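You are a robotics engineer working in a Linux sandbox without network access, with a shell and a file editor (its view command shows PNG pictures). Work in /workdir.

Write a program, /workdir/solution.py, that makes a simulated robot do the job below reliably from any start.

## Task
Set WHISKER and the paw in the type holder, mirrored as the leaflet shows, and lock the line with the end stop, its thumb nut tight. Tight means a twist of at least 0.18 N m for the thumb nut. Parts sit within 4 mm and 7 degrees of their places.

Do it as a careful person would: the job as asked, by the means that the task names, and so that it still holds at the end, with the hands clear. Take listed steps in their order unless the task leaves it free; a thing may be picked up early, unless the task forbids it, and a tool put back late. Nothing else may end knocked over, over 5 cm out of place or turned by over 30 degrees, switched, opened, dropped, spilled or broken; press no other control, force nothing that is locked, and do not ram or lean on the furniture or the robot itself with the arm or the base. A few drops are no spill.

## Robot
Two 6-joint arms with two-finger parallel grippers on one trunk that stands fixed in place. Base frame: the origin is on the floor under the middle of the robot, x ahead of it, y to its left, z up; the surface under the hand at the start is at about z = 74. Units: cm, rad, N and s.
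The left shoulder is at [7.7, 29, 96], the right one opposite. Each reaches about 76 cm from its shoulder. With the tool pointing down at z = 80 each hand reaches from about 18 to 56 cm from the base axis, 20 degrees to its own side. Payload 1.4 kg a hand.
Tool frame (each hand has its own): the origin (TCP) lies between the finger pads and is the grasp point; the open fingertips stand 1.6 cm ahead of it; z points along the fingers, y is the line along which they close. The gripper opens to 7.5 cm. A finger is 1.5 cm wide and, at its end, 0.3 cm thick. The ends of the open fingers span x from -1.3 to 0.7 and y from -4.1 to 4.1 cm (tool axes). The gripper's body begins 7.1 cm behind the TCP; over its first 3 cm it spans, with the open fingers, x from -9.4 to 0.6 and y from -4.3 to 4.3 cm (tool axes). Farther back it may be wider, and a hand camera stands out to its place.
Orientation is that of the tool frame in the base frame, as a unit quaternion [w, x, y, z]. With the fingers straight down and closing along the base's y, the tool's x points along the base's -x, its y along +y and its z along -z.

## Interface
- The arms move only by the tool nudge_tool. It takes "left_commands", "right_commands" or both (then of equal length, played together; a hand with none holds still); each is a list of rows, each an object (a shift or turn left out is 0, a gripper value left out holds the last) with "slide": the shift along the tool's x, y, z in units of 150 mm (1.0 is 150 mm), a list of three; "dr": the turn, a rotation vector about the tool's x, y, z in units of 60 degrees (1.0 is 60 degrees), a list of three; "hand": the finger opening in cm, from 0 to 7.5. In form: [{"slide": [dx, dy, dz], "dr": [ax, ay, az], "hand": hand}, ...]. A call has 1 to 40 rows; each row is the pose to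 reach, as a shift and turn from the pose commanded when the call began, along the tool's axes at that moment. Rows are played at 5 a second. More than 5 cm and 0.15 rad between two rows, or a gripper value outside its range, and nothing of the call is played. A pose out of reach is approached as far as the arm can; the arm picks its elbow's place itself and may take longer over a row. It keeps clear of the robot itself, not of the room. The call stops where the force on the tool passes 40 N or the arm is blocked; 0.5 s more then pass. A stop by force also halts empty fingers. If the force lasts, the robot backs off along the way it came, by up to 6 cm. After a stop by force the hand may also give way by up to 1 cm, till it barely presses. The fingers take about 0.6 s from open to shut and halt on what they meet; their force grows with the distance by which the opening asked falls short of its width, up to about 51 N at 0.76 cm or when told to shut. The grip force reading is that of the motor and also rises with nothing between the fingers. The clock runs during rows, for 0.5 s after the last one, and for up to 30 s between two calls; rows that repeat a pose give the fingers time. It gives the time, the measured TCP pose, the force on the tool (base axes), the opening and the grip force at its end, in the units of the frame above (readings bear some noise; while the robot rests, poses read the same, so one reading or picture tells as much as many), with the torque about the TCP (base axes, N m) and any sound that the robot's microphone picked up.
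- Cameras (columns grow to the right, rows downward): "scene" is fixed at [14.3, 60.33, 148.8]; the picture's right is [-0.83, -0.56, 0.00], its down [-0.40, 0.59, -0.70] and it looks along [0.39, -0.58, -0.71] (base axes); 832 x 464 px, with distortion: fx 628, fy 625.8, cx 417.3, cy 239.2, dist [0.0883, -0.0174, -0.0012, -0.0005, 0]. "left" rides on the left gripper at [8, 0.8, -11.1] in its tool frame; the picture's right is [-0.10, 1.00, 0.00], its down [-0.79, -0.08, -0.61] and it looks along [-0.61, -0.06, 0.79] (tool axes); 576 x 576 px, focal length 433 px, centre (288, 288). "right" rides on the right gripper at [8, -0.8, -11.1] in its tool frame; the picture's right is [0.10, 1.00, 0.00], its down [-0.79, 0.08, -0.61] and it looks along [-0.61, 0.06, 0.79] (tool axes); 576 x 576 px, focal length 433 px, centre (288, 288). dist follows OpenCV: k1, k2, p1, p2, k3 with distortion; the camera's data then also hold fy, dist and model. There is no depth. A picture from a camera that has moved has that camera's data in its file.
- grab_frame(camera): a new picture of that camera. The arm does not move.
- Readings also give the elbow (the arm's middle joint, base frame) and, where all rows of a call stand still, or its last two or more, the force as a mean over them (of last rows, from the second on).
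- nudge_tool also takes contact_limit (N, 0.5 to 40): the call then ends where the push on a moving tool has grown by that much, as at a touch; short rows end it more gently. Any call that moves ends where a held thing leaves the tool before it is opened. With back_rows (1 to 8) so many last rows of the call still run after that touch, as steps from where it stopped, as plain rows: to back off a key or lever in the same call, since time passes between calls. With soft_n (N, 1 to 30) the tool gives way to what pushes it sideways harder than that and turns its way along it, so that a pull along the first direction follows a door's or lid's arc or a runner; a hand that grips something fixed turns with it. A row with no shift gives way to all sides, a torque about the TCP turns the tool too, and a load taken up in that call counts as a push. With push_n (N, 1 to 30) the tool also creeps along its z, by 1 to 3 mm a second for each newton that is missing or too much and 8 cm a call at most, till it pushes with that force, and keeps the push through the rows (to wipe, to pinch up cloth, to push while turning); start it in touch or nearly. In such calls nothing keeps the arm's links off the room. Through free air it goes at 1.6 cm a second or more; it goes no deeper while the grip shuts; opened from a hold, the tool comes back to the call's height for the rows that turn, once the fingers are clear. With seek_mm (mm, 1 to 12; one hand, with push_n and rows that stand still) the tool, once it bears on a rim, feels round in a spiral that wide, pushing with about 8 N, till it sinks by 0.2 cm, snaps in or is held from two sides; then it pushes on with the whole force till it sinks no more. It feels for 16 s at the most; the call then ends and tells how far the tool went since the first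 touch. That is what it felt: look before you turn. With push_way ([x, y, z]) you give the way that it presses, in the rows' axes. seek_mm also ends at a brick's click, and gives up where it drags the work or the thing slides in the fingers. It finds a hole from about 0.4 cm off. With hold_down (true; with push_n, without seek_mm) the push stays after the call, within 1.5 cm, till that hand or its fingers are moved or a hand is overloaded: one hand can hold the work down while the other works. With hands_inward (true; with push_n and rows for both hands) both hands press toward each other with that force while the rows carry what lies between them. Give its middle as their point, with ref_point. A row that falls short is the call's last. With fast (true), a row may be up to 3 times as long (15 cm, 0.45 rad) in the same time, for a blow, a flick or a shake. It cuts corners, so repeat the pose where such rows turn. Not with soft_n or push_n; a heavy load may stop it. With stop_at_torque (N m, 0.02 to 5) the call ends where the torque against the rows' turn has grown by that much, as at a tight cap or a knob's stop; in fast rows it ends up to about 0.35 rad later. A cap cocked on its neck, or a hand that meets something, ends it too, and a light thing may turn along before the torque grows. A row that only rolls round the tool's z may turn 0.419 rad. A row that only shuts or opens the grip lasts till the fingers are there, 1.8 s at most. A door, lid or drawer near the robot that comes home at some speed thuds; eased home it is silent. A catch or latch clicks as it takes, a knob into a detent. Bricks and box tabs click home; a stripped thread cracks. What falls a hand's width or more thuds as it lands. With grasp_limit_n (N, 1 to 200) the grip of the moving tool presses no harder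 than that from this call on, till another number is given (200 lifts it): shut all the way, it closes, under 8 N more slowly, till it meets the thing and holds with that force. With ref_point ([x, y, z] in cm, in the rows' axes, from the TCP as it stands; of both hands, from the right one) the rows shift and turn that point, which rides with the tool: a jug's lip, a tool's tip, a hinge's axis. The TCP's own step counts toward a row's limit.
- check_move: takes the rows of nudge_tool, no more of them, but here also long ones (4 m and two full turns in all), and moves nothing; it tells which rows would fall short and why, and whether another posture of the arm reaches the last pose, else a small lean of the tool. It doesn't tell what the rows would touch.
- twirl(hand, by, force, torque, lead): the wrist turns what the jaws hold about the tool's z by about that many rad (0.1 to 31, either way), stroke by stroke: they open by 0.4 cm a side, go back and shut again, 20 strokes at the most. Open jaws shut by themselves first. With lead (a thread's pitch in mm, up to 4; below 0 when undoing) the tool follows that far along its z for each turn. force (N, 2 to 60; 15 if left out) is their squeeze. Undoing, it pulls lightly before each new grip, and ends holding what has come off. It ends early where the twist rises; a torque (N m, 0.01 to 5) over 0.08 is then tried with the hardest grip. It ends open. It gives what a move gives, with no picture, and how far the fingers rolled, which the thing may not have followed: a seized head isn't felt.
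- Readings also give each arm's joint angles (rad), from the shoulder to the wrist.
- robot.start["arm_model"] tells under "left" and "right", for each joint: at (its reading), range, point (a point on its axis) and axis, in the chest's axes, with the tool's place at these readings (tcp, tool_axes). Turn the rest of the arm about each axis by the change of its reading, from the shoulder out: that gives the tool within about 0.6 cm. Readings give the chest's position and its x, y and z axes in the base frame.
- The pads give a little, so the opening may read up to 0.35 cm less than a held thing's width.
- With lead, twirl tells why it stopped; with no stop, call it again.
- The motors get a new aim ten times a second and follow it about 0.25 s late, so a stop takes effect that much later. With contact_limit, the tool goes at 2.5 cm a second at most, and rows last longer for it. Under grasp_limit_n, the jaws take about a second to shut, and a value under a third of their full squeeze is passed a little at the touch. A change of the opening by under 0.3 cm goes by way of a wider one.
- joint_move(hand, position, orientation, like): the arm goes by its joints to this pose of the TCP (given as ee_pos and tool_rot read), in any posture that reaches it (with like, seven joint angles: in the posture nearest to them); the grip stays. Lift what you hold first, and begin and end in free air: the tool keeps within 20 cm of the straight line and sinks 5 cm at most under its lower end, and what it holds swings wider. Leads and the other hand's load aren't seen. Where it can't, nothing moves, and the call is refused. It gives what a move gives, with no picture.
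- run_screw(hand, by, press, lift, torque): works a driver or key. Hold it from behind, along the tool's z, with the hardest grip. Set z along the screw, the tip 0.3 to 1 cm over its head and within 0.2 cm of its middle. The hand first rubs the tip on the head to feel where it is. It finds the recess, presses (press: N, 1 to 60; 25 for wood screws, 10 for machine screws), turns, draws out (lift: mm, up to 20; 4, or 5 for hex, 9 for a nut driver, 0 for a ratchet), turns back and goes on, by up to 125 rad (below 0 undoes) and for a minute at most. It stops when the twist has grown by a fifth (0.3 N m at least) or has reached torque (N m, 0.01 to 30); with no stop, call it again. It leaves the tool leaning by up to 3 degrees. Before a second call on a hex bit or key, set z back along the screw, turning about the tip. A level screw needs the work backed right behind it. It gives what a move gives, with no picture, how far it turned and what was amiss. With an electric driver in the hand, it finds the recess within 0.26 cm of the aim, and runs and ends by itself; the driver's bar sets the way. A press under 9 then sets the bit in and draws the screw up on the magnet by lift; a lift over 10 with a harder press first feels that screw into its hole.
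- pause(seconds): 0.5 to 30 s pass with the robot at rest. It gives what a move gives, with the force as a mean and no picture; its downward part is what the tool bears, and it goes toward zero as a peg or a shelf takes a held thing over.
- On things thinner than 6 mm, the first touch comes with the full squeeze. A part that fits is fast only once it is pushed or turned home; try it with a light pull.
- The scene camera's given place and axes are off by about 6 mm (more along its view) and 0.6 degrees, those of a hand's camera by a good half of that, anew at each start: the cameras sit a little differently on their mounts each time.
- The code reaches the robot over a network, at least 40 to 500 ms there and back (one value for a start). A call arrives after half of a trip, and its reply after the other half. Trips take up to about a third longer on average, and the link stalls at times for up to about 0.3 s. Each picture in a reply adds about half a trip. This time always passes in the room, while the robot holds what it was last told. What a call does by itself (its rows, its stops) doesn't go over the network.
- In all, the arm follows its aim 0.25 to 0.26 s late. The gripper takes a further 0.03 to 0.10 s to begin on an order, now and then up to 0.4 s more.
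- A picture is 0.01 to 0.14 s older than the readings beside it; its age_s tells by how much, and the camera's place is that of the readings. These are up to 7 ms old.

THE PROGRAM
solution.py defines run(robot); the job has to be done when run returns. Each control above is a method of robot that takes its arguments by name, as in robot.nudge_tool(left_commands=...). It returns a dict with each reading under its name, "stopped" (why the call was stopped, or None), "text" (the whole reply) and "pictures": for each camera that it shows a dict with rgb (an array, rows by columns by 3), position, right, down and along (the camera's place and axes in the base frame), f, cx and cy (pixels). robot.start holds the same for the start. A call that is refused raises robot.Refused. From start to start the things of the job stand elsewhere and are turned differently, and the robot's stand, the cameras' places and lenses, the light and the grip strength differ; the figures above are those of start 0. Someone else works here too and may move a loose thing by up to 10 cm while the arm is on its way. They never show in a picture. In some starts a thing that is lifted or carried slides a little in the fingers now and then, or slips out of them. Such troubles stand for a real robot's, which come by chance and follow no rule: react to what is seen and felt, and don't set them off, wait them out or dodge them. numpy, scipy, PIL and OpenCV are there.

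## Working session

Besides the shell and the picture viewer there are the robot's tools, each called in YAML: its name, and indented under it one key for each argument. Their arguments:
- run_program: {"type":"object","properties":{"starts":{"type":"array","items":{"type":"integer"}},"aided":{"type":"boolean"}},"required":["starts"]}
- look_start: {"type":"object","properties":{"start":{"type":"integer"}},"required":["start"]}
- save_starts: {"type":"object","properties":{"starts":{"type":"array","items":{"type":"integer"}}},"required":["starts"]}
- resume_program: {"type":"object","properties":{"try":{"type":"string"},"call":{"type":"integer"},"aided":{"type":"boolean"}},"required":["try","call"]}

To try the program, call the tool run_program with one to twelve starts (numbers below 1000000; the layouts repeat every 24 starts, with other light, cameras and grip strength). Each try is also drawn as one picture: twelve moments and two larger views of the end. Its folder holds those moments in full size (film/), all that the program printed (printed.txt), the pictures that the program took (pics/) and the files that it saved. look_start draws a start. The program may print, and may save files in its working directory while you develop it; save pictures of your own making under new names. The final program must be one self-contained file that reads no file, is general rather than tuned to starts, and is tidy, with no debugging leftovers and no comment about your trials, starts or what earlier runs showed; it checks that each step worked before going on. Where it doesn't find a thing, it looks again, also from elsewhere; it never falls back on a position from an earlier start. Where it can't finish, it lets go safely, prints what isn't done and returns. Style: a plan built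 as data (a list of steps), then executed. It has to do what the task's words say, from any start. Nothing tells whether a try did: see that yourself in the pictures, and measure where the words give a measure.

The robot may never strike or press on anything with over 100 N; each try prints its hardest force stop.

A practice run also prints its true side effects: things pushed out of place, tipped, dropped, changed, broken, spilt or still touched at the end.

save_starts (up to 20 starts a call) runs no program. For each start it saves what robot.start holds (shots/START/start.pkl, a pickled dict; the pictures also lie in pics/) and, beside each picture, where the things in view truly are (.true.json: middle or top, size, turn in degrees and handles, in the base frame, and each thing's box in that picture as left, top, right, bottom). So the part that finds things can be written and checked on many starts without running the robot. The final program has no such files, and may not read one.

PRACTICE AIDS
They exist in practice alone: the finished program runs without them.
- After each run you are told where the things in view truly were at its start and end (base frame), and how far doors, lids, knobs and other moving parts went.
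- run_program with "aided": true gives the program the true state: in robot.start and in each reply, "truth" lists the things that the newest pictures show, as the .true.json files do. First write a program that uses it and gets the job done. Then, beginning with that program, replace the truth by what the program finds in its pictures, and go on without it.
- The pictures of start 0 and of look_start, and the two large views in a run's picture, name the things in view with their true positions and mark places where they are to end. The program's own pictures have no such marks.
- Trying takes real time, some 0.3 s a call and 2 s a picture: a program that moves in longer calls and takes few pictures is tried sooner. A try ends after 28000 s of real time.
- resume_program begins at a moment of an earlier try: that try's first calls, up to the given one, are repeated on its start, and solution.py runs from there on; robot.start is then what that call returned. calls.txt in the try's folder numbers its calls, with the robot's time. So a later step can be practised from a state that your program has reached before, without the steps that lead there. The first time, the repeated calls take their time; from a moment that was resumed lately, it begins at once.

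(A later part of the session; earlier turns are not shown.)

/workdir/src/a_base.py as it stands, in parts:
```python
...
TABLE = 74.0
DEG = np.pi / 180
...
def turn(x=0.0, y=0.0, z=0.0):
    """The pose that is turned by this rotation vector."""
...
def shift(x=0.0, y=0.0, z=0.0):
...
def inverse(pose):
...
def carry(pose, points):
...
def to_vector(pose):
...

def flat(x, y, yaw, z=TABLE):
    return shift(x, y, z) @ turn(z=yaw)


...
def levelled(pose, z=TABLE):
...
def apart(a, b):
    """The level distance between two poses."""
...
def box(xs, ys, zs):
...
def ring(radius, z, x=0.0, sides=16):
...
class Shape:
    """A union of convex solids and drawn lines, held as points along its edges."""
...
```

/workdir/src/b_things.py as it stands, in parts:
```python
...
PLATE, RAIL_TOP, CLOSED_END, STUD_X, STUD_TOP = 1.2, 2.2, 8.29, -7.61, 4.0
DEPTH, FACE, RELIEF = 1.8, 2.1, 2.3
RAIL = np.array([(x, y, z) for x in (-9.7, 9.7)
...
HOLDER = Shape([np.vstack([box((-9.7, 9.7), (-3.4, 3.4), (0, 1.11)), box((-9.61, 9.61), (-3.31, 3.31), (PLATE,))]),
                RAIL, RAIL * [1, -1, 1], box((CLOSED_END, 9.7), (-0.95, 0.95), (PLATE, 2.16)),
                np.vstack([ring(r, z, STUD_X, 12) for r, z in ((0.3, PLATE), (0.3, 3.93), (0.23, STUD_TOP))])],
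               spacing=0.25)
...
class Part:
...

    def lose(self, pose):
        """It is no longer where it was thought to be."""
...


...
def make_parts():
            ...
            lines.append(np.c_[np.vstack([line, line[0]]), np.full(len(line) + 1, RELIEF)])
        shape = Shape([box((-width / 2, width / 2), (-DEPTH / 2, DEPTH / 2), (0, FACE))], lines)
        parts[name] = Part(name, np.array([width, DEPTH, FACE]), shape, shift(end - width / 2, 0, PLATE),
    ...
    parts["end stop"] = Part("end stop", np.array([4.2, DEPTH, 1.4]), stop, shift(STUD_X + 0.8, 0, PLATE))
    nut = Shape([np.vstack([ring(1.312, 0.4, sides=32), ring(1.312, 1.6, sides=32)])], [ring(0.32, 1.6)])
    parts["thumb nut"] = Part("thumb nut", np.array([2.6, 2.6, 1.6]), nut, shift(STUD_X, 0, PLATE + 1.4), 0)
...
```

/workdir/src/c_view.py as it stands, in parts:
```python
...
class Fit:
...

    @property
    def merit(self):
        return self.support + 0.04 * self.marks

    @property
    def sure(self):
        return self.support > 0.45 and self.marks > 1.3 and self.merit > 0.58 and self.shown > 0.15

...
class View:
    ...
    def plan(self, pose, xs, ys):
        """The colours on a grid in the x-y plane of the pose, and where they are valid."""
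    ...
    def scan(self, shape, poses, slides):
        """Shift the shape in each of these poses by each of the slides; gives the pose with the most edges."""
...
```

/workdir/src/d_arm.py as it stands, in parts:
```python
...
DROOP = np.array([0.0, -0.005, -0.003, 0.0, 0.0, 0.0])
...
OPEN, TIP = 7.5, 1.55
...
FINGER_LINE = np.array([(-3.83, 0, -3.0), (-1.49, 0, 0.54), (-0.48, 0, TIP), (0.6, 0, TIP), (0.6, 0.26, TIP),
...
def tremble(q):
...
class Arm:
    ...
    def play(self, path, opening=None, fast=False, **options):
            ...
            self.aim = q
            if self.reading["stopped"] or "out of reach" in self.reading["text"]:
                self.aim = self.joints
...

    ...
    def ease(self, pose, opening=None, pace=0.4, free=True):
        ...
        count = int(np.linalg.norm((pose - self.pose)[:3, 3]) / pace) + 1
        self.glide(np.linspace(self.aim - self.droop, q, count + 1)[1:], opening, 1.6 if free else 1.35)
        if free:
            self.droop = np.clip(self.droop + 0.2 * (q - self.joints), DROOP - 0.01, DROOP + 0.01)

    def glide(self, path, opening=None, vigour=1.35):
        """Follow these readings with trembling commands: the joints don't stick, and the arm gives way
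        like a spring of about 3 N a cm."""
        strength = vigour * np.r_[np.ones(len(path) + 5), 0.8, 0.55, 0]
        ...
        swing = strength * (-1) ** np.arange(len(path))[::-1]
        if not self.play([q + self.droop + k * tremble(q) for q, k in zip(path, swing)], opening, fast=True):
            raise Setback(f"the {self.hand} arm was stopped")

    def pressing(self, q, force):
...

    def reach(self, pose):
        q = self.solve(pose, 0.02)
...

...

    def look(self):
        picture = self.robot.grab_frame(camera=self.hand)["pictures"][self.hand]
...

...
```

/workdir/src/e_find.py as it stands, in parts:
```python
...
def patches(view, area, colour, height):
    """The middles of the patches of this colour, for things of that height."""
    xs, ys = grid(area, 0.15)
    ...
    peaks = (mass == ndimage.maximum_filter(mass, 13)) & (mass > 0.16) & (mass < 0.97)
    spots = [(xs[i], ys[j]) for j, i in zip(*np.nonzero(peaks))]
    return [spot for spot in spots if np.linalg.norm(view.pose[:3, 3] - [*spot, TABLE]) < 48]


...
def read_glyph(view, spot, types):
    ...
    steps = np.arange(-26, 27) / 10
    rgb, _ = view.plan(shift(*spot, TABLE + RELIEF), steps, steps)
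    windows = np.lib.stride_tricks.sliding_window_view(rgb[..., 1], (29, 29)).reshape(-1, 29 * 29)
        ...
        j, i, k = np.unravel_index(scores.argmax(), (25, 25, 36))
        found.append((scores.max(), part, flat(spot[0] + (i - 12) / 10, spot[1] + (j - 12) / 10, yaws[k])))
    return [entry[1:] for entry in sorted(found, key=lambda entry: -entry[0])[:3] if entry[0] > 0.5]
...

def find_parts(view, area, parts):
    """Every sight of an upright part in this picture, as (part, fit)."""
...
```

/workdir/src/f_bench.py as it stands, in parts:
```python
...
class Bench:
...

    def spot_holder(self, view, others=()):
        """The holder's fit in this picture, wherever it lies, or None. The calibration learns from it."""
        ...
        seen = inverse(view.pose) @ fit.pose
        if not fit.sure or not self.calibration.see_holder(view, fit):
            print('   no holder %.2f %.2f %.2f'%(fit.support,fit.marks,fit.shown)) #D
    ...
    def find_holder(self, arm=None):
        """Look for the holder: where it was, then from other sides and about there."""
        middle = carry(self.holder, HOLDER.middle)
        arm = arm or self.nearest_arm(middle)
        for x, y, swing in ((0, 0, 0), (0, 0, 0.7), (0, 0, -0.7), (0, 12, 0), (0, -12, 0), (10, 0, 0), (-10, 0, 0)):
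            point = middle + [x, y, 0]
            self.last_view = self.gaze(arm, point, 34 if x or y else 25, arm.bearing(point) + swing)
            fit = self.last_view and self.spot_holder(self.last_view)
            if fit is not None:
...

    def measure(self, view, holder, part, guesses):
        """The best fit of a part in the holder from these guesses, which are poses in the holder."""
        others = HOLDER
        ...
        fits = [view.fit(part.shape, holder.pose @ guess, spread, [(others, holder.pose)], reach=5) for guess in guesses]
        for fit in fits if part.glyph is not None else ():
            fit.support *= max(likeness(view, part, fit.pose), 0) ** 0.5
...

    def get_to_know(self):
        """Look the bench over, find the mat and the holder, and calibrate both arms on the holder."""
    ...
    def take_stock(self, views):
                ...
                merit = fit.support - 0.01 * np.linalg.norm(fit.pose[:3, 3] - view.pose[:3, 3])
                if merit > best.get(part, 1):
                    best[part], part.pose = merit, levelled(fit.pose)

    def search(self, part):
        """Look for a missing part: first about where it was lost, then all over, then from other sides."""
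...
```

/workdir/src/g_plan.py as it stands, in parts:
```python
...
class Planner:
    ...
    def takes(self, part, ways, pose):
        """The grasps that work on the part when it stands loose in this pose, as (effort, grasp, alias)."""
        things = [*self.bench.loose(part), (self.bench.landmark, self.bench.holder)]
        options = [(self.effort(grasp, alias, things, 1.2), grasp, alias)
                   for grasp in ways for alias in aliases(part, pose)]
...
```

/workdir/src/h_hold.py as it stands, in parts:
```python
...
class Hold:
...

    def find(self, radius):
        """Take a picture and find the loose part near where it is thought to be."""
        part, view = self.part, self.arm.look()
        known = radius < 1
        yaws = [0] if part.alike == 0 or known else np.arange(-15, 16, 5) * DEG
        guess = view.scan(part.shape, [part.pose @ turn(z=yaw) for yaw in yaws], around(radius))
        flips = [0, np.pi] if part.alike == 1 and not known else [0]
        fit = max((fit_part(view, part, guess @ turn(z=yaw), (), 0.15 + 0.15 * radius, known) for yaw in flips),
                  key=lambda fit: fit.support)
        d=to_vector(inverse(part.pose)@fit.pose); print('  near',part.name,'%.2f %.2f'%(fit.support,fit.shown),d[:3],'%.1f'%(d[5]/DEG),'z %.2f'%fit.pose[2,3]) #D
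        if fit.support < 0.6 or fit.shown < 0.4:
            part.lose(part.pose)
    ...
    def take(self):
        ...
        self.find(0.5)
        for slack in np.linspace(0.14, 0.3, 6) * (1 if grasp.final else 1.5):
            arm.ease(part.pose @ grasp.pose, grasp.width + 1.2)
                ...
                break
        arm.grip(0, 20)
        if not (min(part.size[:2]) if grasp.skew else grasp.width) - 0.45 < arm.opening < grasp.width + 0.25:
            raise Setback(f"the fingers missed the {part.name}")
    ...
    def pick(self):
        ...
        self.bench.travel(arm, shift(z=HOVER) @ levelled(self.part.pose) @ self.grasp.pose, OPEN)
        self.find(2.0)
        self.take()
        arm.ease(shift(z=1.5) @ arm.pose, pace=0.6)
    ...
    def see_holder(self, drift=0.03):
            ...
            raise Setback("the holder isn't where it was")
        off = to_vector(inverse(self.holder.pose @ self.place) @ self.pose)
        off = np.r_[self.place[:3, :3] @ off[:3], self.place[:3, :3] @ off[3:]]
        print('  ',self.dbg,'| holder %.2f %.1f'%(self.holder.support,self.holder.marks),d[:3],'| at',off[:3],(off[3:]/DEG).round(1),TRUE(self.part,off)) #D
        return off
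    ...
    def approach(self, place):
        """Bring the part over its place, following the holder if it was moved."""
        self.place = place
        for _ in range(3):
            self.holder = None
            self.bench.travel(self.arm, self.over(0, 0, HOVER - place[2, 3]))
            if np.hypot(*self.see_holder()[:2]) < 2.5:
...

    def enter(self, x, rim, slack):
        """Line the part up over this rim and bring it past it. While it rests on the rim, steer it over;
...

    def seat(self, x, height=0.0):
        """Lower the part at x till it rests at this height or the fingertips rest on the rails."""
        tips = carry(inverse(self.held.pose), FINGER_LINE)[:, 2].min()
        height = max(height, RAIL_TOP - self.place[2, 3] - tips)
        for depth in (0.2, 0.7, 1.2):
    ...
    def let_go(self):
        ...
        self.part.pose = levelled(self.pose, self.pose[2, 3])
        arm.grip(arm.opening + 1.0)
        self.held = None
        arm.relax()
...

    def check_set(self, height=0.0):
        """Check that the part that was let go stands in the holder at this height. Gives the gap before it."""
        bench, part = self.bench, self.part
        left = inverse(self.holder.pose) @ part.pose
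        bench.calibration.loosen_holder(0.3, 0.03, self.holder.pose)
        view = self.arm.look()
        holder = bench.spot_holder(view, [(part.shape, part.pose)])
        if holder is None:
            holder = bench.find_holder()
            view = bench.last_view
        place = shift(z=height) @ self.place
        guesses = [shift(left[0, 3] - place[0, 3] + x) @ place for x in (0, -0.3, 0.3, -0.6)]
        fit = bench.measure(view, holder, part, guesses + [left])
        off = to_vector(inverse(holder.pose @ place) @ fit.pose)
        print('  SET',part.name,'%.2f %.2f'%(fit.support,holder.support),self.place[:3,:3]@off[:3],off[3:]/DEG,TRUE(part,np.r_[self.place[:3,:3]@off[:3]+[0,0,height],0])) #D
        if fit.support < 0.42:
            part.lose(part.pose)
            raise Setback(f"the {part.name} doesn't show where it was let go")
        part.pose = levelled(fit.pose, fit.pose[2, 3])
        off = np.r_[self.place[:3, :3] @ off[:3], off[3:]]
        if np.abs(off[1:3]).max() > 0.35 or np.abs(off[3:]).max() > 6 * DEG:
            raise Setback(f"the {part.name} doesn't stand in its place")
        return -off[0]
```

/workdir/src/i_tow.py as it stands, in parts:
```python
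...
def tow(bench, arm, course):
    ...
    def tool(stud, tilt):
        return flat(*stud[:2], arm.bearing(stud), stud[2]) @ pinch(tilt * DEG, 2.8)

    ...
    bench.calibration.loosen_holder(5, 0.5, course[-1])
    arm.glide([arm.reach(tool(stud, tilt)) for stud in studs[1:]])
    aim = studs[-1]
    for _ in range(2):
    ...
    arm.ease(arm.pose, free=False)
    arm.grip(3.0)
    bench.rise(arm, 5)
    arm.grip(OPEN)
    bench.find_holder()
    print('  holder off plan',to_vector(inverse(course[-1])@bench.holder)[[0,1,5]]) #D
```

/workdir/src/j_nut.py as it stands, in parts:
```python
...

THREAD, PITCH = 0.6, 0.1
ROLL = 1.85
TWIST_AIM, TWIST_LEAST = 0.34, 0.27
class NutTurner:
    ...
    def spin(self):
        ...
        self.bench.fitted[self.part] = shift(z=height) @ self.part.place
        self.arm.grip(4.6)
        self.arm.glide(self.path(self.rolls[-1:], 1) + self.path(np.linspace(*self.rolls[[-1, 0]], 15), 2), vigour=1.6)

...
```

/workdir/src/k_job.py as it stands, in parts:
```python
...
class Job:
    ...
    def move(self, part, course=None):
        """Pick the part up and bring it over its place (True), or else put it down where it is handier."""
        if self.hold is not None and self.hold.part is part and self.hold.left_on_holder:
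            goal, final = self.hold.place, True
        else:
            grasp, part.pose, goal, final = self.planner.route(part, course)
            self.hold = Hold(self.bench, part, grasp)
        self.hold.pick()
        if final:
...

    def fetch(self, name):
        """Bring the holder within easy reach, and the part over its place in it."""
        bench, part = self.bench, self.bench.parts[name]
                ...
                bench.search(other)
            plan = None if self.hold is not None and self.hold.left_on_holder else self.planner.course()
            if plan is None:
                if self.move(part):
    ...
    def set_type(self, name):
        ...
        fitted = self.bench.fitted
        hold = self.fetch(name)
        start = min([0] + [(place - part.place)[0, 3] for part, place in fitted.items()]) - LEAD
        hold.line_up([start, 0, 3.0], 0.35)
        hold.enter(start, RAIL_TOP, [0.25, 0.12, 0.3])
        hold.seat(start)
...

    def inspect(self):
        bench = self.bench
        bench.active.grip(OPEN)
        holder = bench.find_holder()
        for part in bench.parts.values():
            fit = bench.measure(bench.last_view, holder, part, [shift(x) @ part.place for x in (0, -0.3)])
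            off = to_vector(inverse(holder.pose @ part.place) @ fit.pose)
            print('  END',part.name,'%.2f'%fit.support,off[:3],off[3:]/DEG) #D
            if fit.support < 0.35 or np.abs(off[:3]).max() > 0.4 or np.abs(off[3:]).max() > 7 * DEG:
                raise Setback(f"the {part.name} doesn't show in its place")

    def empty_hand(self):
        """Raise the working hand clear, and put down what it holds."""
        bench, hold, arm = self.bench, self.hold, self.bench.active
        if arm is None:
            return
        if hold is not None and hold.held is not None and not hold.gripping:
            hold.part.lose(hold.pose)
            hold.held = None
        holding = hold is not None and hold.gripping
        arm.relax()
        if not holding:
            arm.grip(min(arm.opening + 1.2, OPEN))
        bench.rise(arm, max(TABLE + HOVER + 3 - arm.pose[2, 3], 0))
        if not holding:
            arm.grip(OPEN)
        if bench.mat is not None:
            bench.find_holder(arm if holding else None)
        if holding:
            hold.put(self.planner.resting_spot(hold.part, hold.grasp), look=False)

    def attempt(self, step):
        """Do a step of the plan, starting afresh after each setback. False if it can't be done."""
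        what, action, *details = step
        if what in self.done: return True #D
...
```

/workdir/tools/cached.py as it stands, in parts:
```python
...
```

run_program:
  starts: [22]

```text
start 22: the program ran to its end; ended at 510 s after 298 calls; force stops 0; side effects: none; picture: runs/033_start22/film.png
truly, at the start (base frame, cm): type holder middle [57.2, 3.3, 76.0], turned -88.0 degrees; brass w type middle [43.9, 20.2, 75.1], turned 130.0 degrees; brass h type middle [54.3, -15.7, 75.1], turned -43.0 degrees; brass i type middle [49.2, -10.4, 75.1], turned 108.0 degrees; brass s type middle [64.6, 1.1, 75.1], turned -127.0 degrees; brass k type middle [59.0, 19.1, 75.1], turned -164.0 degrees; brass e type middle [45.5, 14.0, 75.1], turned -2.0 degrees; brass r type middle [46.6, 0.3, 75.1], turned -126.0 degrees; brass paw type middle [45.2, -4.3, 75.1], turned -43.0 degrees; end stop middle [69.5, 5.8, 74.7], turned -59.0 degrees; thumb nut middle [50.0, 24.3, 74.8], turned 142.0 degrees; order box right front ear middle [43.0, -42.7, 74.1], turned to -0.0 degrees (shut 90.0, open 0.0); black leather ring middle [49.8, 34.0, 74.6], turned -90.0 degrees; black leather ring middle [42.3, 40.5, 74.6], turned -90.0 degrees; order box right side middle [43.0, -53.9, 74.1], turned to 0.0 degrees (shut 90.0, open 0.0); collar middle [40.3, -27.8, 74.8], turned 110.0 degrees
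truly, at the end (base frame, cm): type holder middle [57.2, 3.3, 76.0], turned -88.0 degrees; brass w type middle [36.9, 16.9, 75.1], turned 129.0 degrees; brass s type middle [64.6, 1.1, 75.1], turned -127.0 degrees; brass k type middle [59.0, 19.1, 75.1], turned -164.0 degrees; brass e type middle [45.5, 14.0, 75.1], turned -2.0 degrees; brass r type middle [46.6, 0.3, 75.1], turned -126.0 degrees; end stop middle [69.5, 5.8, 74.7], turned -59.0 degrees; thumb nut middle [50.0, 24.3, 74.8], turned 142.0 degrees; purse middle [48.1, -27.8, 74.9], turned -86.0 degrees; key case middle [55.4, -27.8, 74.9], turned -95.0 degrees; collar middle [40.3, -27.8, 74.8], turned 110.0 degrees; tape measure middle [62.4, -28.1, 74.8], turned -120.0 degrees; order box right front ear middle [43.0, -42.7, 74.1], turned to -0.0 degrees (shut 90.0, open 0.0); toy mouse middle [69.3, -27.8, 74.9], turned -110.0 degrees; order box inner wall middle [54.8, -36.9, 74.1], turned to -0.0 degrees (shut 90.0, open 0.0); order box right side middle [43.0, -53.9, 74.1], turned to 0.0 degrees (shut 90.0, open 0.0)
truly, parts that move: order box right front ear turns from 90 (shut) to 0 (open) degrees: -0 at the start, -0 to -0 on the way, -0 at the end; order box right side turns from 90 (shut) to 0 (open) degrees: 0 at the start, 0 to 0 on the way, 0 at the end; order box inner wall turns from 90 (shut) to 0 (open) degrees: -0 at the start, -0 to -0 on the way, -0 at the end
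42 q2 1.58 (1.6, 0.8) ease joints [ 1.9  6.1 11.2  7.6  1.5  2.1] xyz [1.5 1.  1.9] [2.3 0.8 1.5] [1.  0.5 1.7] [1.8 0.7 0.8] [2.1 0.8 1. ] end joints [1.2 1.8 3.8 5.  3.  5.6]
42 q2 1.58 (1.2, 1.0) ease joints [1.4 6.2 7.7 4.9 3.4 3. ] xyz [1.7 0.8 2.4] [2.2 0.8 1.2] [2.5 1.1 1.2] [2.3 1.1 0.7] [4.5 1.4 2.2] end joints [ 1.1  1.9 11.6  5.7  3.3  9.1]
42 q2 1.58 (0.9, 0.6) ease joints [3.5 8.4 6.8 2.9 4.8 5.1] xyz [1.4 1.4 2.2] [1.2 1.1 2.1] [0.8 0.3 1.2] [1.  0.6 0.9] [0.9 0.4 0.8] end joints [1.4 2.3 1.8 2.1 2.7 3.5]
52 q2 0.82 (1.6, 0.8) ease joints [ 4.3 17.3 23.6 13.9  1.6  5.2] xyz [2.5 2.3 7.1] [1.7 1.4 4. ] [2.8 0.8 2.8] [2.4 0.8 2.2] [1.4 0.9 3.9] end joints [ 2.   4.5 14.6 11.2  1.   5.7]
52 q2 0.82 (1.2, 1.0) ease joints [ 2.2 13.7 34.  15.2  0.9  3.9] xyz [4.4 1.3 5.2] [2.8 0.7 2.4] [2.8 0.7 3.5] [2.7 0.9 3.4] [2.8 1.  2.5] end joints [ 2.2 12.6 20.5 11.9  2.4  9.7]
52 q2 0.82 (0.9, 0.6) ease joints [ 3.6 16.8 27.6 12.8  1.5  6.6] xyz [4.  2.  5.7] [2.7 1.3 4.4] [2.6 0.7 4.2] [6.3 1.1 4.2] [1.9 0.7 4.4] end joints [ 1.   8.5 11.   5.8  1.7  3.2]
Traceback (most recent call last):
  File "solution.py", line 1937, in run
    try: _run(_rec)
         ~~~~^^^^^^
  File "solution.py", line 1854, in run
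    pose = shift(*rng.normal(0, 0.4, 3)) @ base; q = arm.reach(pose)
                                                     ~~~~~~~~~^^^^^^
  File "solution.py", line 674, in reach
    raise Setback(f"the {self.hand} arm can't reach a pose")
<run_path>.Setback: the left arm can't reach a pose
```

```bash
cd /workdir; cat > /tmp/t1.py <<'E'
import sys; sys.path.insert(0,'/workdir/tools')
from t_res import *
np.set_printoptions(precision=0)
for i,h,kw,r,Q,q,p in walk('033_start22'):
    if 108<=i<=150:
        if kw['fast']: base=Q[-1]; print()
        print(i,'cmd',((Q[-1]-base)*1e3)[:4],'joint',((q-base+DROOP)*1e3)[:4],'moved',((q-p)*1e3)[:4], 'read q', np.round(r['left_joint angles'][1:5],3)*1000-np.round([q[1],0,q[2],q[3]],3)*1000)
E
python3 /tmp/t1.py
```

```text
108 cmd [0. 0. 0. 0.] joint [ -1. -18.  14.  -4.] moved [-9.  5. 22.  6.] read q [ 2.  0. -4.  3.]
109 cmd [  0.  23. -12.  16.] joint [ -1. -13.   5.  11.] moved [ -1.   5. -10.  15.] read q [-3.  0.  4. -3.]
110 cmd [ -0.  36. -17. -16.] joint [ -0.   8. -20.   4.] moved [  1.  21. -25.  -7.] read q [-2.  0.  3. -1.]
111 cmd [ -0. -23.  12. -20.] joint [ -1.  -5.  27. -15.] moved [ -1. -13.  48. -19.] read q [ 1.  0. -1.  1.]
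112 cmd [ -0.  23. -12.  16.] joint [-2. -4. -8.  9.] moved [ -0.   1. -35.  24.] read q [0. 0. 0. 1.]

113 cmd [0. 0. 0. 0.] joint [ -2. -21.  30. -17.] moved [ -10.   47. -101.   49.] read q [ 2.  0. -3.  2.]
114 cmd [  5.  29. -15.  20.] joint [  2. -14.   9.   2.] moved [  3.   7. -21.  19.] read q [-2.  0.  4. -3.]
115 cmd [ -6.  42. -24. -20.] joint [ -3.  27. -44.   3.] moved [ -5.  40. -53.   0.] read q [ 0.  0. -1.  2.]
116 cmd [  5. -29.  15. -23.] joint [  2.  17. -28.   5.] moved [  4. -10.  16.   3.] read q [-1.  0.  1.  0.]
117 cmd [ -6. -45.  43. -28.] joint [-3. -3.  4. -2.] moved [ -5. -20.  32.  -7.] read q [-2.  0.  2. -2.]

118 cmd [0. 0. 0. 0.] joint [-3. -0. 19. -2.] moved [  15. -109.  232. -105.] read q [-1.  0.  0.  0.]
119 cmd [ 3. -0. -9. 12.] joint [-3. -1.  4.  2.] moved [ -0.  -0. -14.   4.] read q [-1.  0.  1. -2.]
120 cmd [  6.   0. -13. -12.] joint [-2. -2.  6. -4.] moved [ 1. -1.  1. -6.] read q [ 1.  0. -1.  1.]
121 cmd [  8.  17. -19.  12.] joint [-1. -0. -4. -0.] moved [ 1.  2. -9.  4.] read q [-1.  0.  0.  1.]
122 cmd [ 8. 17.  9. 12.] joint [-1.  5. -5.  8.] moved [ 0.  6. -1.  8.] read q [-5.  0.  8. -7.]

123 cmd [0. 0. 0. 0.] joint [ -0. -20.  -6.  10.] moved [   2.   76. -216.  116.] read q [-1.  0.  1.  0.]
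124 cmd [  0.  23.  12. -16.] joint [  0. -20.  22.  -7.] moved [  1.  -0.  28. -17.] read q [ 3.  0. -5.  3.]
125 cmd [  0.  43. -12.  16.] joint [ 0. 11.  2. 10.] moved [  0.  31. -20.  17.] read q [ 1.  0. -2.  1.]
126 cmd [  0. -23. -14. -16.] joint [ -1.   0.  -6. -15.] moved [ -1. -11.  -7. -25.] read q [ 2.  0. -2.  2.]
127 cmd [  0. -23.  12.  16.] joint [ 0. -3. 13. -5.] moved [ 1. -3. 19. 10.] read q [ 1.  0. -2.  1.]

128 cmd [0. 0. 0. 0.] joint [ -3. -13.  26. -17.] moved [ -0. -85. 172. -97.] read q [-1.  0. -1.  2.]
129 cmd [  6.  28. -15.  20.] joint [  0. -10.  16.  -4.] moved [  4.   3. -10.  13.] read q [0. 0. 1. 1.]
130 cmd [  6.  38. -31.  24.] joint [  1.   9. -18.  14.] moved [  1.  19. -34.  18.] read q [ 0.  0.  2. -1.]
131 cmd [  6. -28.  15. -20.] joint [ 1.  8.  2. -7.] moved [  0.  -1.  20. -21.] read q [-1.  0.  1.  0.]
132 cmd [  6. -36. -15.  20.] joint [ 1.  2. -7.  8.] moved [-1. -6. -9. 16.] read q [ 2.  0. -3.  3.]

133 cmd [0. 0. 0. 0.] joint [  3. -12.  10. -11.] moved [-20.  16. -28.  -3.] read q [-2.  0.  3. -3.]
134 cmd [-3. 17. -9. 12.] joint [  4. -15.  18. -10.] moved [ 0. -3.  8.  1.] read q [ 1.  0. -1.  1.]
135 cmd [ -7.  32. -27.  22.] joint [ -0. -10.   5.  -2.] moved [ -4.   5. -13.   8.] read q [1. 0. 0. 0.]
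136 cmd [ -7.  42. -33.  23.] joint [-1.  8. -4.  4.] moved [-1. 18. -9.  5.] read q [ 2.  0. -3.  3.]
137 cmd [ -7. -17.   9. -12.] joint [ -1.   9. -11.   5.] moved [ 0.  1. -8.  1.] read q [ 0.  0. -3.  0.]

138 cmd [0. 0. 0. 0.] joint [ -6. -16.   9. -11.] moved [ 15. -31.  54. -43.] read q [ 2.  0. -5.  1.]
139 cmd [  4.  23. -12.  16.] joint [ -1.  -5. -10.   5.] moved [  5.  11. -19.  17.] read q [ 0.  0. -2.  1.]
140 cmd [  4.  28.  12. -16.] joint [-1.  1. -1. -8.] moved [ -1.   6.   9. -13.] read q [-1.  0.  2. -2.]
141 cmd [ 4. 28. 12. 16.] joint [-1.  5.  0.  3.] moved [ 0.  4.  1. 10.] read q [0. 0. 1. 0.]
142 cmd [  4. -23.  12. -16.] joint [ -0.   3.  18. -17.] moved [  1.  -2.  18. -20.] read q [0. 0. 0. 0.]

143 cmd [0. 0. 0. 0.] joint [  2. -10.  52. -21.] moved [ -5. -40.  59.  -2.] read q [-2.  0.  0.  0.]
144 cmd [ -5.  28. -15.  20.] joint [  1. -11.  35. -15.] moved [ -1.  -1. -17.   6.] read q [ 1.  0. -2.  1.]
145 cmd [ -6.  40. -50.  35.] joint [  1.  -2. -29.  23.] moved [ -0.  10. -64.  39.] read q [-3.  0.  4. -1.]
146 cmd [ -6.  41.  15. -20.] joint [  0.   4.  17. -15.] moved [ -1.   6.  47. -38.] read q [-2.  0.  4. -2.]
147 cmd [ -6. -28. -15.  20.] joint [  0. -22.  27.  -3.] moved [ -0. -26.  10.  12.] read q [0. 0. 1. 0.]

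148 cmd [0. 0. 0. 0.] joint [ -3. -25.  60. -24.] moved [   5.   88. -163.   83.] read q [ 3.  0. -6.  4.]
149 cmd [ 3. 17. -9. 12.] joint [ -1. -23.  55. -21.] moved [ 2.  2. -5.  3.] read q [ 2.  0. -5.  2.]
150 cmd [  3.  41. -64.  33.] joint [ -1. -11. -20.   0.] moved [ -0.  12. -75.  22.] read q [ 1.  0. -1.  1.]
```

```bash
cd /workdir; rm -rf /tmp/src_bak2; cp -r src /tmp/src_bak2; cat > /tmp/e.py <<'E'
import sys; sys.path.insert(0,'/workdir/tools')
from ed import sub
# --- things
sub('b_things.py',"Shape([box((-width / 2, width / 2), (-DEPTH / 2, DEPTH / 2), (0, FACE))], lines)","Shape([box((-1, 1), (-1, 1), (0, 1)) * [width / 2 - BEVEL, DEPTH / 2 - BEVEL, FACE]], lines)")
sub('b_things.py',"DEPTH, FACE, RELIEF = 1.8, 2.1, 2.3","DEPTH, FACE, RELIEF, BEVEL = 1.8, 2.1, 2.3, 0.014\nTHREAD, PITCH = 0.6, 0.1")
sub('j_nut.py',"THREAD, PITCH = 0.6, 0.1\n","")
sub('b_things.py',"ring(1.312, 0.4, sides=32), ring(1.312, 1.6, sides=32)","ring(1.345, 0.4, sides=32), ring(1.345, 1.6, sides=32)")
sub('b_things.py',"[ring(0.32, 1.6)]","[ring(0.33, 1.6)]")
sub('b_things.py','''    def lose(self, pose):''','''    @property
    def aloft(self):
        """Whether it was last seen on the holder rather than on the mat."""
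        return self.pose is not None and self.pose[2, 3] > TABLE + 0.8

    def lose(self, pose):''')
# --- view
sub('c_view.py',"self.support > 0.45 and self.marks > 1.3 and","self.support > 0.45 and self.marks > 2.5 - 2 * self.support and")
# --- arm
sub('d_arm.py','''            if self.reading["stopped"] or "out of reach" in self.reading["text"]:''','''            if self.reading["stopped"]:''')
sub('d_arm.py','''        self.glide(np.linspace(self.aim - self.droop, q, count + 1)[1:], opening, 1.6 if free else 1.35)
''','''        if not self.glide(np.linspace(self.aim - self.droop, q, count + 1)[1:], opening, 1.6 if free else 1.35):
            raise Setback(f"the {self.hand} arm was stopped")
''')
sub('d_arm.py','''        like a spring of about 3 N a cm."""''','''        like a spring of about 3 N a cm. False if the arm was stopped."""''')
sub('d_arm.py','''        if not self.play([q + self.droop + k * tremble(q) for q, k in zip(path, swing)], opening, fast=True):
            raise Setback(f"the {self.hand} arm was stopped")
''','''        return self.play([q + self.droop + k * tremble(q) for q, k in zip(path, swing)], opening, fast=True)
''')
sub('d_arm.py','''    def reach(self, pose):''','''    def anchor(self):
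        """In free air: make the robot's commanded pose the present one, whatever it was."""
        here, hand = self.reading, self.hand
        try:
            self.take(self.robot.joint_move(hand=hand, position=here[hand + "_ee_pos"], orientation=here[hand + "_tool_rot"],
                                            like=here[hand + "_joint angles"]))
        except self.robot.Refused:
            return
        self.aim = backward(hand, read_pose(self.reading if self.reading["stopped"] else here, hand))
        print('  anchor',(self.joints-self.aim)*1e3) #D

    def reach(self, pose):''')
sub('d_arm.py','''    def look(self):''','''    def loosen(self, by):
        """Open the fingers by so much. If they meet something, they draw back so as not to wedge in it."""
        before = self.opening
        self.grip(before + by)
        if self.opening < min(before + by, OPEN) - 0.35:
            self.grip((before + self.opening) / 2)

    def look(self):''')
# --- find
sub('e_find.py','''    """The middles of the patches of this colour, for things of that height."""''','''    """The spots on the bench where the picture has a patch of this colour, for things of that height."""''')
sub('e_find.py','''    spots = [(xs[i], ys[j]) for j, i in zip(*np.nonzero(peaks))]
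    return [spot for spot in spots if np.linalg.norm(view.pose[:3, 3] - [*spot, TABLE]) < 48]''','''    spots = [np.array([xs[i], ys[j], TABLE]) for j, i in zip(*np.nonzero(peaks))]
    return [spot for spot in spots if np.linalg.norm(view.pose[:3, 3] - spot) < 48]''')
sub('e_find.py',"view.plan(shift(*spot, TABLE + RELIEF), steps, steps)","view.plan(shift(*spot) @ shift(z=RELIEF), steps, steps)")
sub('e_find.py',"flat(spot[0] + (i - 12) / 10, spot[1] + (j - 12) / 10, yaws[k])","shift(*spot) @ flat((i - 12) / 10, (j - 12) / 10, yaws[k], 0)")
s=open('/workdir/src/e_find.py').read()
s=s[:s.index('def find_parts')]+'''def rough_poses(view, spot, parts):
    """How those of the parts that may stand near this spot would stand there, as (part, pose)."""
    found = read_glyph(view, spot, [part for part in parts if part.glyph is not None])
    for part in parts:
        if part.glyph is None:
            yaws = np.arange(0, 360, 7.5) * DEG if part.alike else [0]
            pose = view.scan(part.shape, [shift(*spot) @ turn(z=yaw) for yaw in yaws], around(1.3))
            found += [(part, pose @ turn(z=yaw)) for yaw in (0, np.pi)[:1 + part.alike]]
    return found


def find_parts(view, area, parts):
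    """Every sight of a part that stands upright on the bench, as (part, fit)."""
    black = [parts["end stop"]]
    brass = [part for part in parts.values() if part not in black]
    sights = [max(((part, fit_part(view, part, pose)) for part, pose in rough_poses(view, spot, rivals)),
                  key=lambda sight: sight[1].support)
              for colour, height, rivals in ((is_brass, 2.0, brass), (is_black, 1.4, black))
              for spot in patches(view, area, colour, height)]
    return [(part, fit) for part, fit in sights if fit.support > 0.58 and fit.shown > 0.8]
'''
open('/workdir/src/e_find.py','w').write(s)
# --- bench
sub('f_bench.py','''        if not fit.sure or not self.calibration.see_holder(view, fit):''','''        x, y = fit.pose[:2, 3]
        likely = self.area[0] < x < self.area[1] and self.area[2] < y < self.area[3] and (
            fit.merit > 0.66 or apart(fit.pose, self.holder) < 3)
        if not (fit.sure and likely and self.calibration.see_holder(view, fit)):''')
sub('f_bench.py','''        """Look for the holder: where it was, then from other sides and about there."""
        middle = carry(self.holder, HOLDER.middle)
        arm = arm or self.nearest_arm(middle)
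        for x, y, swing in ((0, 0, 0), (0, 0, 0.7), (0, 0, -0.7), (0, 12, 0), (0, -12, 0), (10, 0, 0), (-10, 0, 0)):
            point = middle + [x, y, 0]
            self.last_view = self.gaze(arm, point, 34 if x or y else 25, arm.bearing(point) + swing)
''','''        """Look for the holder: where it was, then from other sides, then all over."""
        middle = carry(self.holder, HOLDER.middle)
        arm = arm or self.nearest_arm(middle)
        looks = [(middle, 25, swing) for swing in (0, 0.7, -0.7)] + [(point, 34, 0) for point in self.lookouts(middle)]
        for point, distance, swing in looks:
            self.last_view = self.gaze(arm, point, distance, arm.bearing(point) + swing)
''')
sub('f_bench.py','''    def spot_holder(self''','''    def lookouts(self, near):
        """Points all over the work place, the nearest to this one first."""
        x0, x1, y0, y1 = self.area
        points = box(np.linspace(x0 + 7, x1 - 7, 3), np.linspace(y0 + 9, y1 - 9, 3), (TABLE,))
        return sorted(points, key=lambda point: np.linalg.norm(point - near))

    def from_holder(self, point):
        """How far a point on the bench is from the holder's plate; below 0 under it."""
        return np.max(np.abs(carry(inverse(self.holder), point)[:2]) - HOLDER.corners.max(0)[:2])

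    def spot_holder(self''')
sub('f_bench.py','''    def measure(self, view, holder, part, guesses):
        """The best fit of a part in the holder from these guesses, which are poses in the holder."""''','''    def measure(self, view, holder, part, guesses, known=True):
        """The best fit of a part on the holder from these guesses, which are poses in the holder's frame."""''')
sub('f_bench.py',"for fit in fits if part.glyph is not None else ():","for fit in fits if part.glyph is not None or not known else ():")
sub('f_bench.py',"if merit > best.get(part, 1):","if merit > best.get(part, 1) and self.from_holder(fit.pose[:3, 3]) > 0:")
s=open('/workdir/src/f_bench.py').read()
s=s[:s.index('    def search(self, part)')]+'''    def search_holder(self, part):
        """Look whether a missing part stands in the holder's channel, on its stud or elsewhere on it."""
        holder = self.find_holder()
        view, guesses = self.last_view, [shift(z=z) @ part.place for z in (0, THREAD)]
        if part.pose is None:
            for spot in box(np.arange(-8, 9, 2.0), (-2, 0, 2), (PLATE, RAIL_TOP)):
                guesses += [inverse(holder.pose) @ pose for _, pose in rough_poses(view, carry(holder.pose, spot), [part])]
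            fit = self.measure(view, holder, part, guesses, known=False)
            print('  on holder',part.name,'%.2f'%fit.support,to_vector(inverse(holder.pose)@fit.pose)) #D
            if fit.support > 0.58 and self.from_holder(fit.pose[:3, 3]) < 0:
                part.pose = levelled(fit.pose, fit.pose[2, 3])

    def search(self, part):
        """Look for a missing part: first about where it was lost, then all over, then from other sides."""
        near = carry(self.holder, HOLDER.middle) if part.lost is None else part.lost
        looks = [(point, 28, swing) for swing in (0, 0.9) for point in self.lookouts(near)]
        if part.pose is None and part.lost is not None:
            looks = [(near + [x, 0, 0], 33, 0) for x in (-4, 7)] + looks
            if self.from_holder(near) < 3:
                self.search_holder(part)
        for point, distance, swing in looks:
            if part.pose is not None:
                return
            arm = self.nearest_arm(point)
            view = self.gaze(arm, point, distance, arm.bearing(point) + swing * arm.side)
            if view is not None:
                self.take_stock([view])
        if part.pose is None:
            self.search_holder(part)
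        if part.pose is None:
            raise Setback(f"the {part.name} wasn't found")
'''
open('/workdir/src/f_bench.py','w').write(s)
# --- plan
sub('g_plan.py','''        things = [*self.bench.loose(part), (self.bench.landmark, self.bench.holder)]
''','''        sunk = shift(z=-0.6 * (pose[2, 3] > TABLE + 0.8))  # on the holder, the fingertips may touch the rails
        things = [*self.bench.loose(part), (self.bench.landmark, sunk @ self.bench.holder)]
''')
# --- tow
sub('i_tow.py',"pinch(tilt * DEG, 2.8)","pinch(tilt * DEG, 3.0)")
sub('i_tow.py','''    arm.glide([arm.reach(tool(stud, tilt)) for stud in studs[1:]])
''','''    if not arm.glide([arm.reach(tool(stud, tilt)) for stud in studs[1:]]):
        raise Setback("the holder's stud slipped from the fingers")
''')
sub('i_tow.py','''    arm.grip(3.0)
    bench.rise(arm, 5)
    arm.grip(OPEN)
''','''    arm.loosen(0.5)
    arm.ease(shift(z=2) @ arm.pose)
    bench.rise(arm, 3)
    arm.grip(OPEN)
''')
E
python3 /tmp/e.py; python3 tools/build.py dev
```

```text
1972 lines
```

```bash
cd /workdir; cat > /tmp/e.py <<'E'
import sys; sys.path.insert(0,'/workdir/tools')
from ed import sub
sub('h_hold.py','''    @property
    def left_on_holder(self):
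        """Whether the part was let go on the holder and isn't in its place."""
        return self.place is not None and self.part in self.bench.missing and self.part.pose[2, 3] > TABLE + 0.7

''','''    @property
    def on_stud(self):
        """Whether the part in the hand has the stud in its hole."""
        if self.holder is None or self.part.glyph is not None:
            return False
        off = (inverse(self.holder.pose @ self.place) @ self.pose)[:3, 3]
        return np.hypot(*off[:2]) < 0.6 and off[2] < STUD_TOP - self.place[2, 3] - 0.3

    @property
    def tips(self):
        """How far the fingertips are above the part's underside."""
        return carry(inverse(self.held.pose), FINGER_LINE)[:, 2].min()

''')
sub('h_hold.py','''    def find(self, radius):
        """Take a picture and find the loose part near where it is thought to be."""
        part, view = self.part, self.arm.look()
        known = radius < 1
''','''    def find(self, radius, known=True):
        """Take a picture and find the loose part near where it is thought to be. Unless it is known to
        stand there, see that it is that part and which way it faces."""
        part, view = self.part, self.arm.look()
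        others = [(self.bench.landmark, self.bench.holder)] * part.aloft
''')
sub('h_hold.py',"guess @ turn(z=yaw), (), 0.15","guess @ turn(z=yaw), others, 0.15")
sub('h_hold.py',"if fit.support < 0.6 or fit.shown < 0.4:","if fit.support < 0.6 or fit.shown < 0.3:")
sub('h_hold.py',"np.linspace(0.14, 0.3, 6) * (1 if grasp.final else 1.5)","np.linspace(0.15, 0.42, 10) * (1 if grasp.final else 1.4)")
sub('h_hold.py','''                break
        arm.grip(0, 20)''','''                break
        else:
            raise Setback(f"the hand doesn't come to rest at the {part.name}")
        arm.grip(0, 20)''')
sub('h_hold.py',"        self.find(2.0)\n","        self.find(0.9 if self.part.aloft else 2.0, self.part.aloft)\n")
sub('h_hold.py','''        self.place = place
        for _ in range(3):''','''        self.place = place
        if self.part.glyph is not None and self.tips < 0.7:
            raise Setback(f"the {self.part.name} is gripped too low to go between the rails")
        for _ in range(3):''')
s=open('/workdir/src/h_hold.py').read()
a=s.index('    def enter(self'); b=s.index('    def seat(')
s=s[:a]+'''    def circle(self, x, y, z):
        """Press the part on what it rests on and lead it round in a widening spiral, for it to drop in."""
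        spiral = np.linspace(0.1, 0.55, 60) * np.exp(np.linspace(0, 7j * np.pi, 60))
        self.arm.glide([self.arm.reach(self.over(x + w.real, y + w.imag, z)) for w in spiral])

    def enter(self, x, rim, slack):
        """Line the part up over this rim and bring it past it. While it rests on the rim, steer it over,
        then feel for the opening; if that fails, begin again a little to each side."""
        height = rim - self.place[2, 3]
        for aside in (0, -0.25, 0.25):
            goal = aim = np.array([x + aside, 0])
            self.line_up([*goal, height + 0.7], slack)
            for count in range(4):
                if count == 3:
                    aim = goal
                    self.circle(*aim, height - 0.85)
                self.arm.ease(self.over(*aim, height - 0.85), pace=0.25, free=False)
                off = self.see_holder(0.08)
                miss = off[:2] - goal
                if off[2] < height - 0.42:
                    if np.all(np.abs(off[:2] - [x, 0]) < np.add(slack[:2], 0.45)):
                        return
                    break
                aim = aim - np.clip(1.3 * miss, -0.25, 0.25)
            self.arm.ease(shift(z=height + 0.8 - off[2]) @ self.arm.pose, free=False)
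        raise Setback(f"the {self.part.name} doesn't go in")

'''+s[b:]
a=s.index('    def check_set(')
s=s[:a]+'''    def check_set(self, height=0.0):
        """Check that the part that was let go stands in the holder at this height. Gives the gap before it."""
        bench, part = self.bench, self.part
        left = inverse(self.holder.pose) @ part.pose
        bench.calibration.loosen_holder(0.3, 0.03, self.holder.pose)
        view = self.arm.look()
        holder = bench.spot_holder(view, [(part.shape, part.pose)])
        if holder is None:
            holder = bench.find_holder()
            view = bench.last_view
        place = shift(z=height) @ self.place
        guesses = [shift(left[0, 3] - place[0, 3] + x) @ place for x in (0, -0.3, 0.3, -0.6)]
        fit = bench.measure(view, holder, part, guesses + [left])
        off = offset(inverse(holder.pose) @ fit.pose, place)
        print('  SET',part.name,'%.2f %.2f'%(fit.support,holder.support),off[:3],off[3:]/DEG,TRUE(part,off+[0,0,height,0,0,0])) #D
        if fit.support < 0.42:
            part.lose(part.pose)
            raise Setback(f"the {part.name} doesn't show where it was let go")
        part.pose = levelled(fit.pose, fit.pose[2, 3])
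        if np.abs(off[1:3]).max() > 0.35 or np.abs(off[3:]).max() > 6 * DEG:
            raise Setback(f"the {part.name} doesn't stand in its place")
        return -off[0]
'''
open('/workdir/src/h_hold.py','w').write(s)
sub('h_hold.py','''        tips = carry(inverse(self.held.pose), FINGER_LINE)[:, 2].min()
        height = max(height, RAIL_TOP - self.place[2, 3] - tips)''','''        height = max(height, RAIL_TOP - self.place[2, 3] - self.tips)''')
sub('h_hold.py','''        off = to_vector(inverse(self.holder.pose @ self.place) @ self.pose)
        off = np.r_[self.place[:3, :3] @ off[:3], self.place[:3, :3] @ off[3:]]
''','''        off = offset(inverse(self.holder.pose) @ self.pose, self.place)
''')
sub('h_hold.py',"off = (inverse(self.holder.pose @ self.place) @ self.pose)[:3, 3]","off = offset(inverse(self.holder.pose) @ self.pose, self.place)")
sub('h_hold.py',"        arm.grip(arm.opening + 1.0)\n","        arm.loosen(1.0)\n")
sub('a_base.py','''def flat(''','''def offset(pose, place):
    """The shift and turn from the place to the pose, along the axes in which both are given."""
    return np.r_[pose[:3, 3] - place[:3, 3], to_vector(pose @ inverse(place))[3:]]


def flat(''')
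sub('f_bench.py','''    def get_to_know(self):''','''    def in_place(self, parts, height=0.0):
        """Look at the holder; gives those of the parts that stand in their places, at this height."""
        holder, found = self.find_holder(), []
        for part in parts:
            place = shift(z=height) @ part.place
            fit = self.measure(self.last_view, holder, part, [shift(x) @ place for x in (0, -0.3, -0.6)])
            off = offset(inverse(holder.pose) @ fit.pose, place)
            print('  END',part.name,'%.2f'%fit.support,off[:3],off[3:]/DEG) #D
            if fit.support > 0.4 and np.abs(off[:3]).max() < 0.38 and np.abs(off[3:]).max() < 7 * DEG:
                found.append(part)
        return found

    def get_to_know(self):''')
# --- job
sub('k_job.py','''        if self.hold is not None and self.hold.part is part and self.hold.left_on_holder:
            goal, final = self.hold.place, True
        else:
            grasp, part.pose, goal, final = self.planner.route(part, course)
            self.hold = Hold(self.bench, part, grasp)
''','''        grasp, part.pose, goal, final = self.planner.route(part, course)
        self.hold = Hold(self.bench, part, grasp)
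''')
sub('k_job.py','''    def fetch(self, name):
        """Bring the holder within easy reach, and the part over its place in it."""''','''    def fetch(self, name, height=0.0):
        """Bring the holder within easy reach, and the part over its place in it. None if it stands there."""''')
sub('k_job.py','''            plan = None if self.hold is not None and self.hold.left_on_holder else self.planner.course()
''','''            if part.aloft and bench.in_place([part], height):
                bench.fitted[part] = shift(z=height) @ part.place
                return None
            plan = None if part.aloft else self.planner.course()
''')
sub('k_job.py','''        hold = self.fetch(name)
        start''','''        hold = self.fetch(name)
        if hold is None:
            return
        start''')
sub('k_job.py','''        hold = self.fetch(name)
        hold.line_up([0, 0, STUD''','''        hold = self.fetch(name, height)
        if hold is None:
            return
        hold.line_up([0, 0, STUD''')
s=open('/workdir/src/k_job.py').read()
a=s.index('    def inspect('); b=s.index('    def attempt(')
s=s[:a]+'''    def inspect(self):
        bench = self.bench
        bench.active.grip(OPEN)
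        right = bench.in_place(bench.parts.values())
        for part in bench.parts.values():
            if part not in right:
                raise Setback(f"the {part.name} doesn't show in its place")

    def empty_hand(self):
        """Raise the working hand clear, and put down what it holds."""
        bench, hold, arm = self.bench, self.hold, self.bench.active
        if arm is None:
            return
        if hold is not None and hold.held is not None:
            hold.part.lose(hold.pose)
            if not hold.gripping or hold.on_stud:
                hold.held = None
        arm.relax()
        if hold is None or not hold.gripping:
            arm.loosen(0.8)
        for _ in range(2):
            if arm.pose[2, 3] < TABLE + HOVER + 1.5:
                bench.rise(arm, TABLE + HOVER + 3 - arm.pose[2, 3])
        arm.anchor()
        if hold is not None and hold.gripping:
            bench.find_holder(arm)
            hold.put(self.planner.resting_spot(hold.part, hold.grasp), look=False)
        else:
            self.hold = None
            arm.grip(OPEN)
            if bench.mat is not None:
                bench.find_holder()

'''+s[b:]
open('/workdir/src/k_job.py','w').write(s)
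sub('j_nut.py','''        self.arm.grip(4.6)
        self.arm.glide(self.path(self.rolls[-1:], 1)''','''        self.arm.grip(4.6)
        self.arm.glide(self.path(self.rolls[-1:], 1)''')
E
python3 /tmp/e.py; python3 tools/build.py dev; sed -n '/^def grasps/,/^def aliases/p' src/g_plan.py >/dev/null; cat tools/t_parts.py | head -30
```

```text
2012 lines
from cached import *
good={}; bad=[]; ims=[]
for k in range(24,36):
    seen={}; t0=time.time(); V=views(k)
    for j,v in enumerate(V):
        area=C[k]['mat']+[-5,5.5,-8,8]
        for p,f in find_parts(v,area,PARTS):
            T=tpose(v.truth[p.name]); e=apart(T,f.pose); a=abs(wrap((yaw_of(T)-yaw_of(f.pose))*p.alike))/max(p.alike,1)/DEG
            d=np.linalg.norm(f.pose[:3,3]-v.pose[:3,3])
            if e<2.2 and a<12: good.setdefault(p.name,[]).append((f.support,e,a,d)); seen.setdefault(p.name,[]).append(j)
            else:
                print('  bad',k,v.i,p.name,'sup %.2f shown %.2f e %.1f a %.0f d %.0f'%(f.support,f.shown,e,a,d))
                u=v.pixels(carry(f.pose,p.shape.middle))*3; ims.append(cv2.getRectSubPix(draw(v,[(p.shape,f.pose)],3),(200,200),tuple(map(float,u))))
    surv=[0,1,2]+[j for j,d in enumerate(C[k]['views']) if d['hand']=='right'][:3]
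    print(k,'%.1fs/view'%((time.time()-t0)/len(V)),'missing in survey',[n for n in PARTS if not set(seen.get(n,[]))&set(surv)])
for n,g in good.items(): g=np.array(g); print(n,len(g),'sup',np.percentile(g[:,0],[0,10,50]),'err',np.percentile(g[:,1],[50,100]),'yaw',np.percentile(g[:,2],[50,100]))
if ims: mont(ims[:24],8,'view/a.png')
```

```bash
cd /workdir; timeout 500 python3 tools/t_parts.py 2>&1 | tail -28 | cut -c1-150
```

```text
24 1.3s/view missing in survey []
25 1.0s/view missing in survey []
26 0.8s/view missing in survey []
27 0.8s/view missing in survey []
28 1.3s/view missing in survey []
  bad 29 18 K sup 0.85 shown 1.00 e 3.5 a 2 d 43
  bad 29 20 H sup 0.76 shown 1.00 e 3.1 a 4 d 37
29 0.9s/view missing in survey ['H', 'E']
30 0.9s/view missing in survey []
31 1.1s/view missing in survey ['K']
  bad 32 28 end stop sup 0.77 shown 1.00 e 0.7 a 177 d 47
32 1.0s/view missing in survey []
33 1.2s/view missing in survey []
  bad 34 18 end stop sup 0.70 shown 1.00 e 1.6 a 178 d 46
34 1.0s/view missing in survey []
35 0.9s/view missing in survey []
W 39 sup [0.79 0.83 0.9 ] err [0.52 1.59] yaw [0.8  2.19]
R 34 sup [0.63 0.75 0.88] err [0.74 1.94] yaw [0.96 4.8 ]
K 34 sup [0.78 0.82 0.89] err [0.93 1.81] yaw [0.64 2.24]
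thumb nut 43 sup [0.64 0.76 0.9 ] err [0.67 1.39] yaw [0. 0.]
H 43 sup [0.7  0.82 0.87] err [0.61 1.63] yaw [0.61 2.59]
paw 41 sup [0.7  0.8  0.87] err [0.75 1.9 ] yaw [0.61 2.65]
S 36 sup [0.71 0.83 0.87] err [0.54 1.33] yaw [0.44 3.19]
end stop 42 sup [0.64 0.83 0.92] err [0.63 1.85] yaw [0.28 1.58]
I 42 sup [0.65 0.74 0.84] err [0.81 1.88] yaw [1.07 4.52]
E 40 sup [0.61 0.77 0.85] err [0.72 1.97] yaw [0.92 4.18]
```

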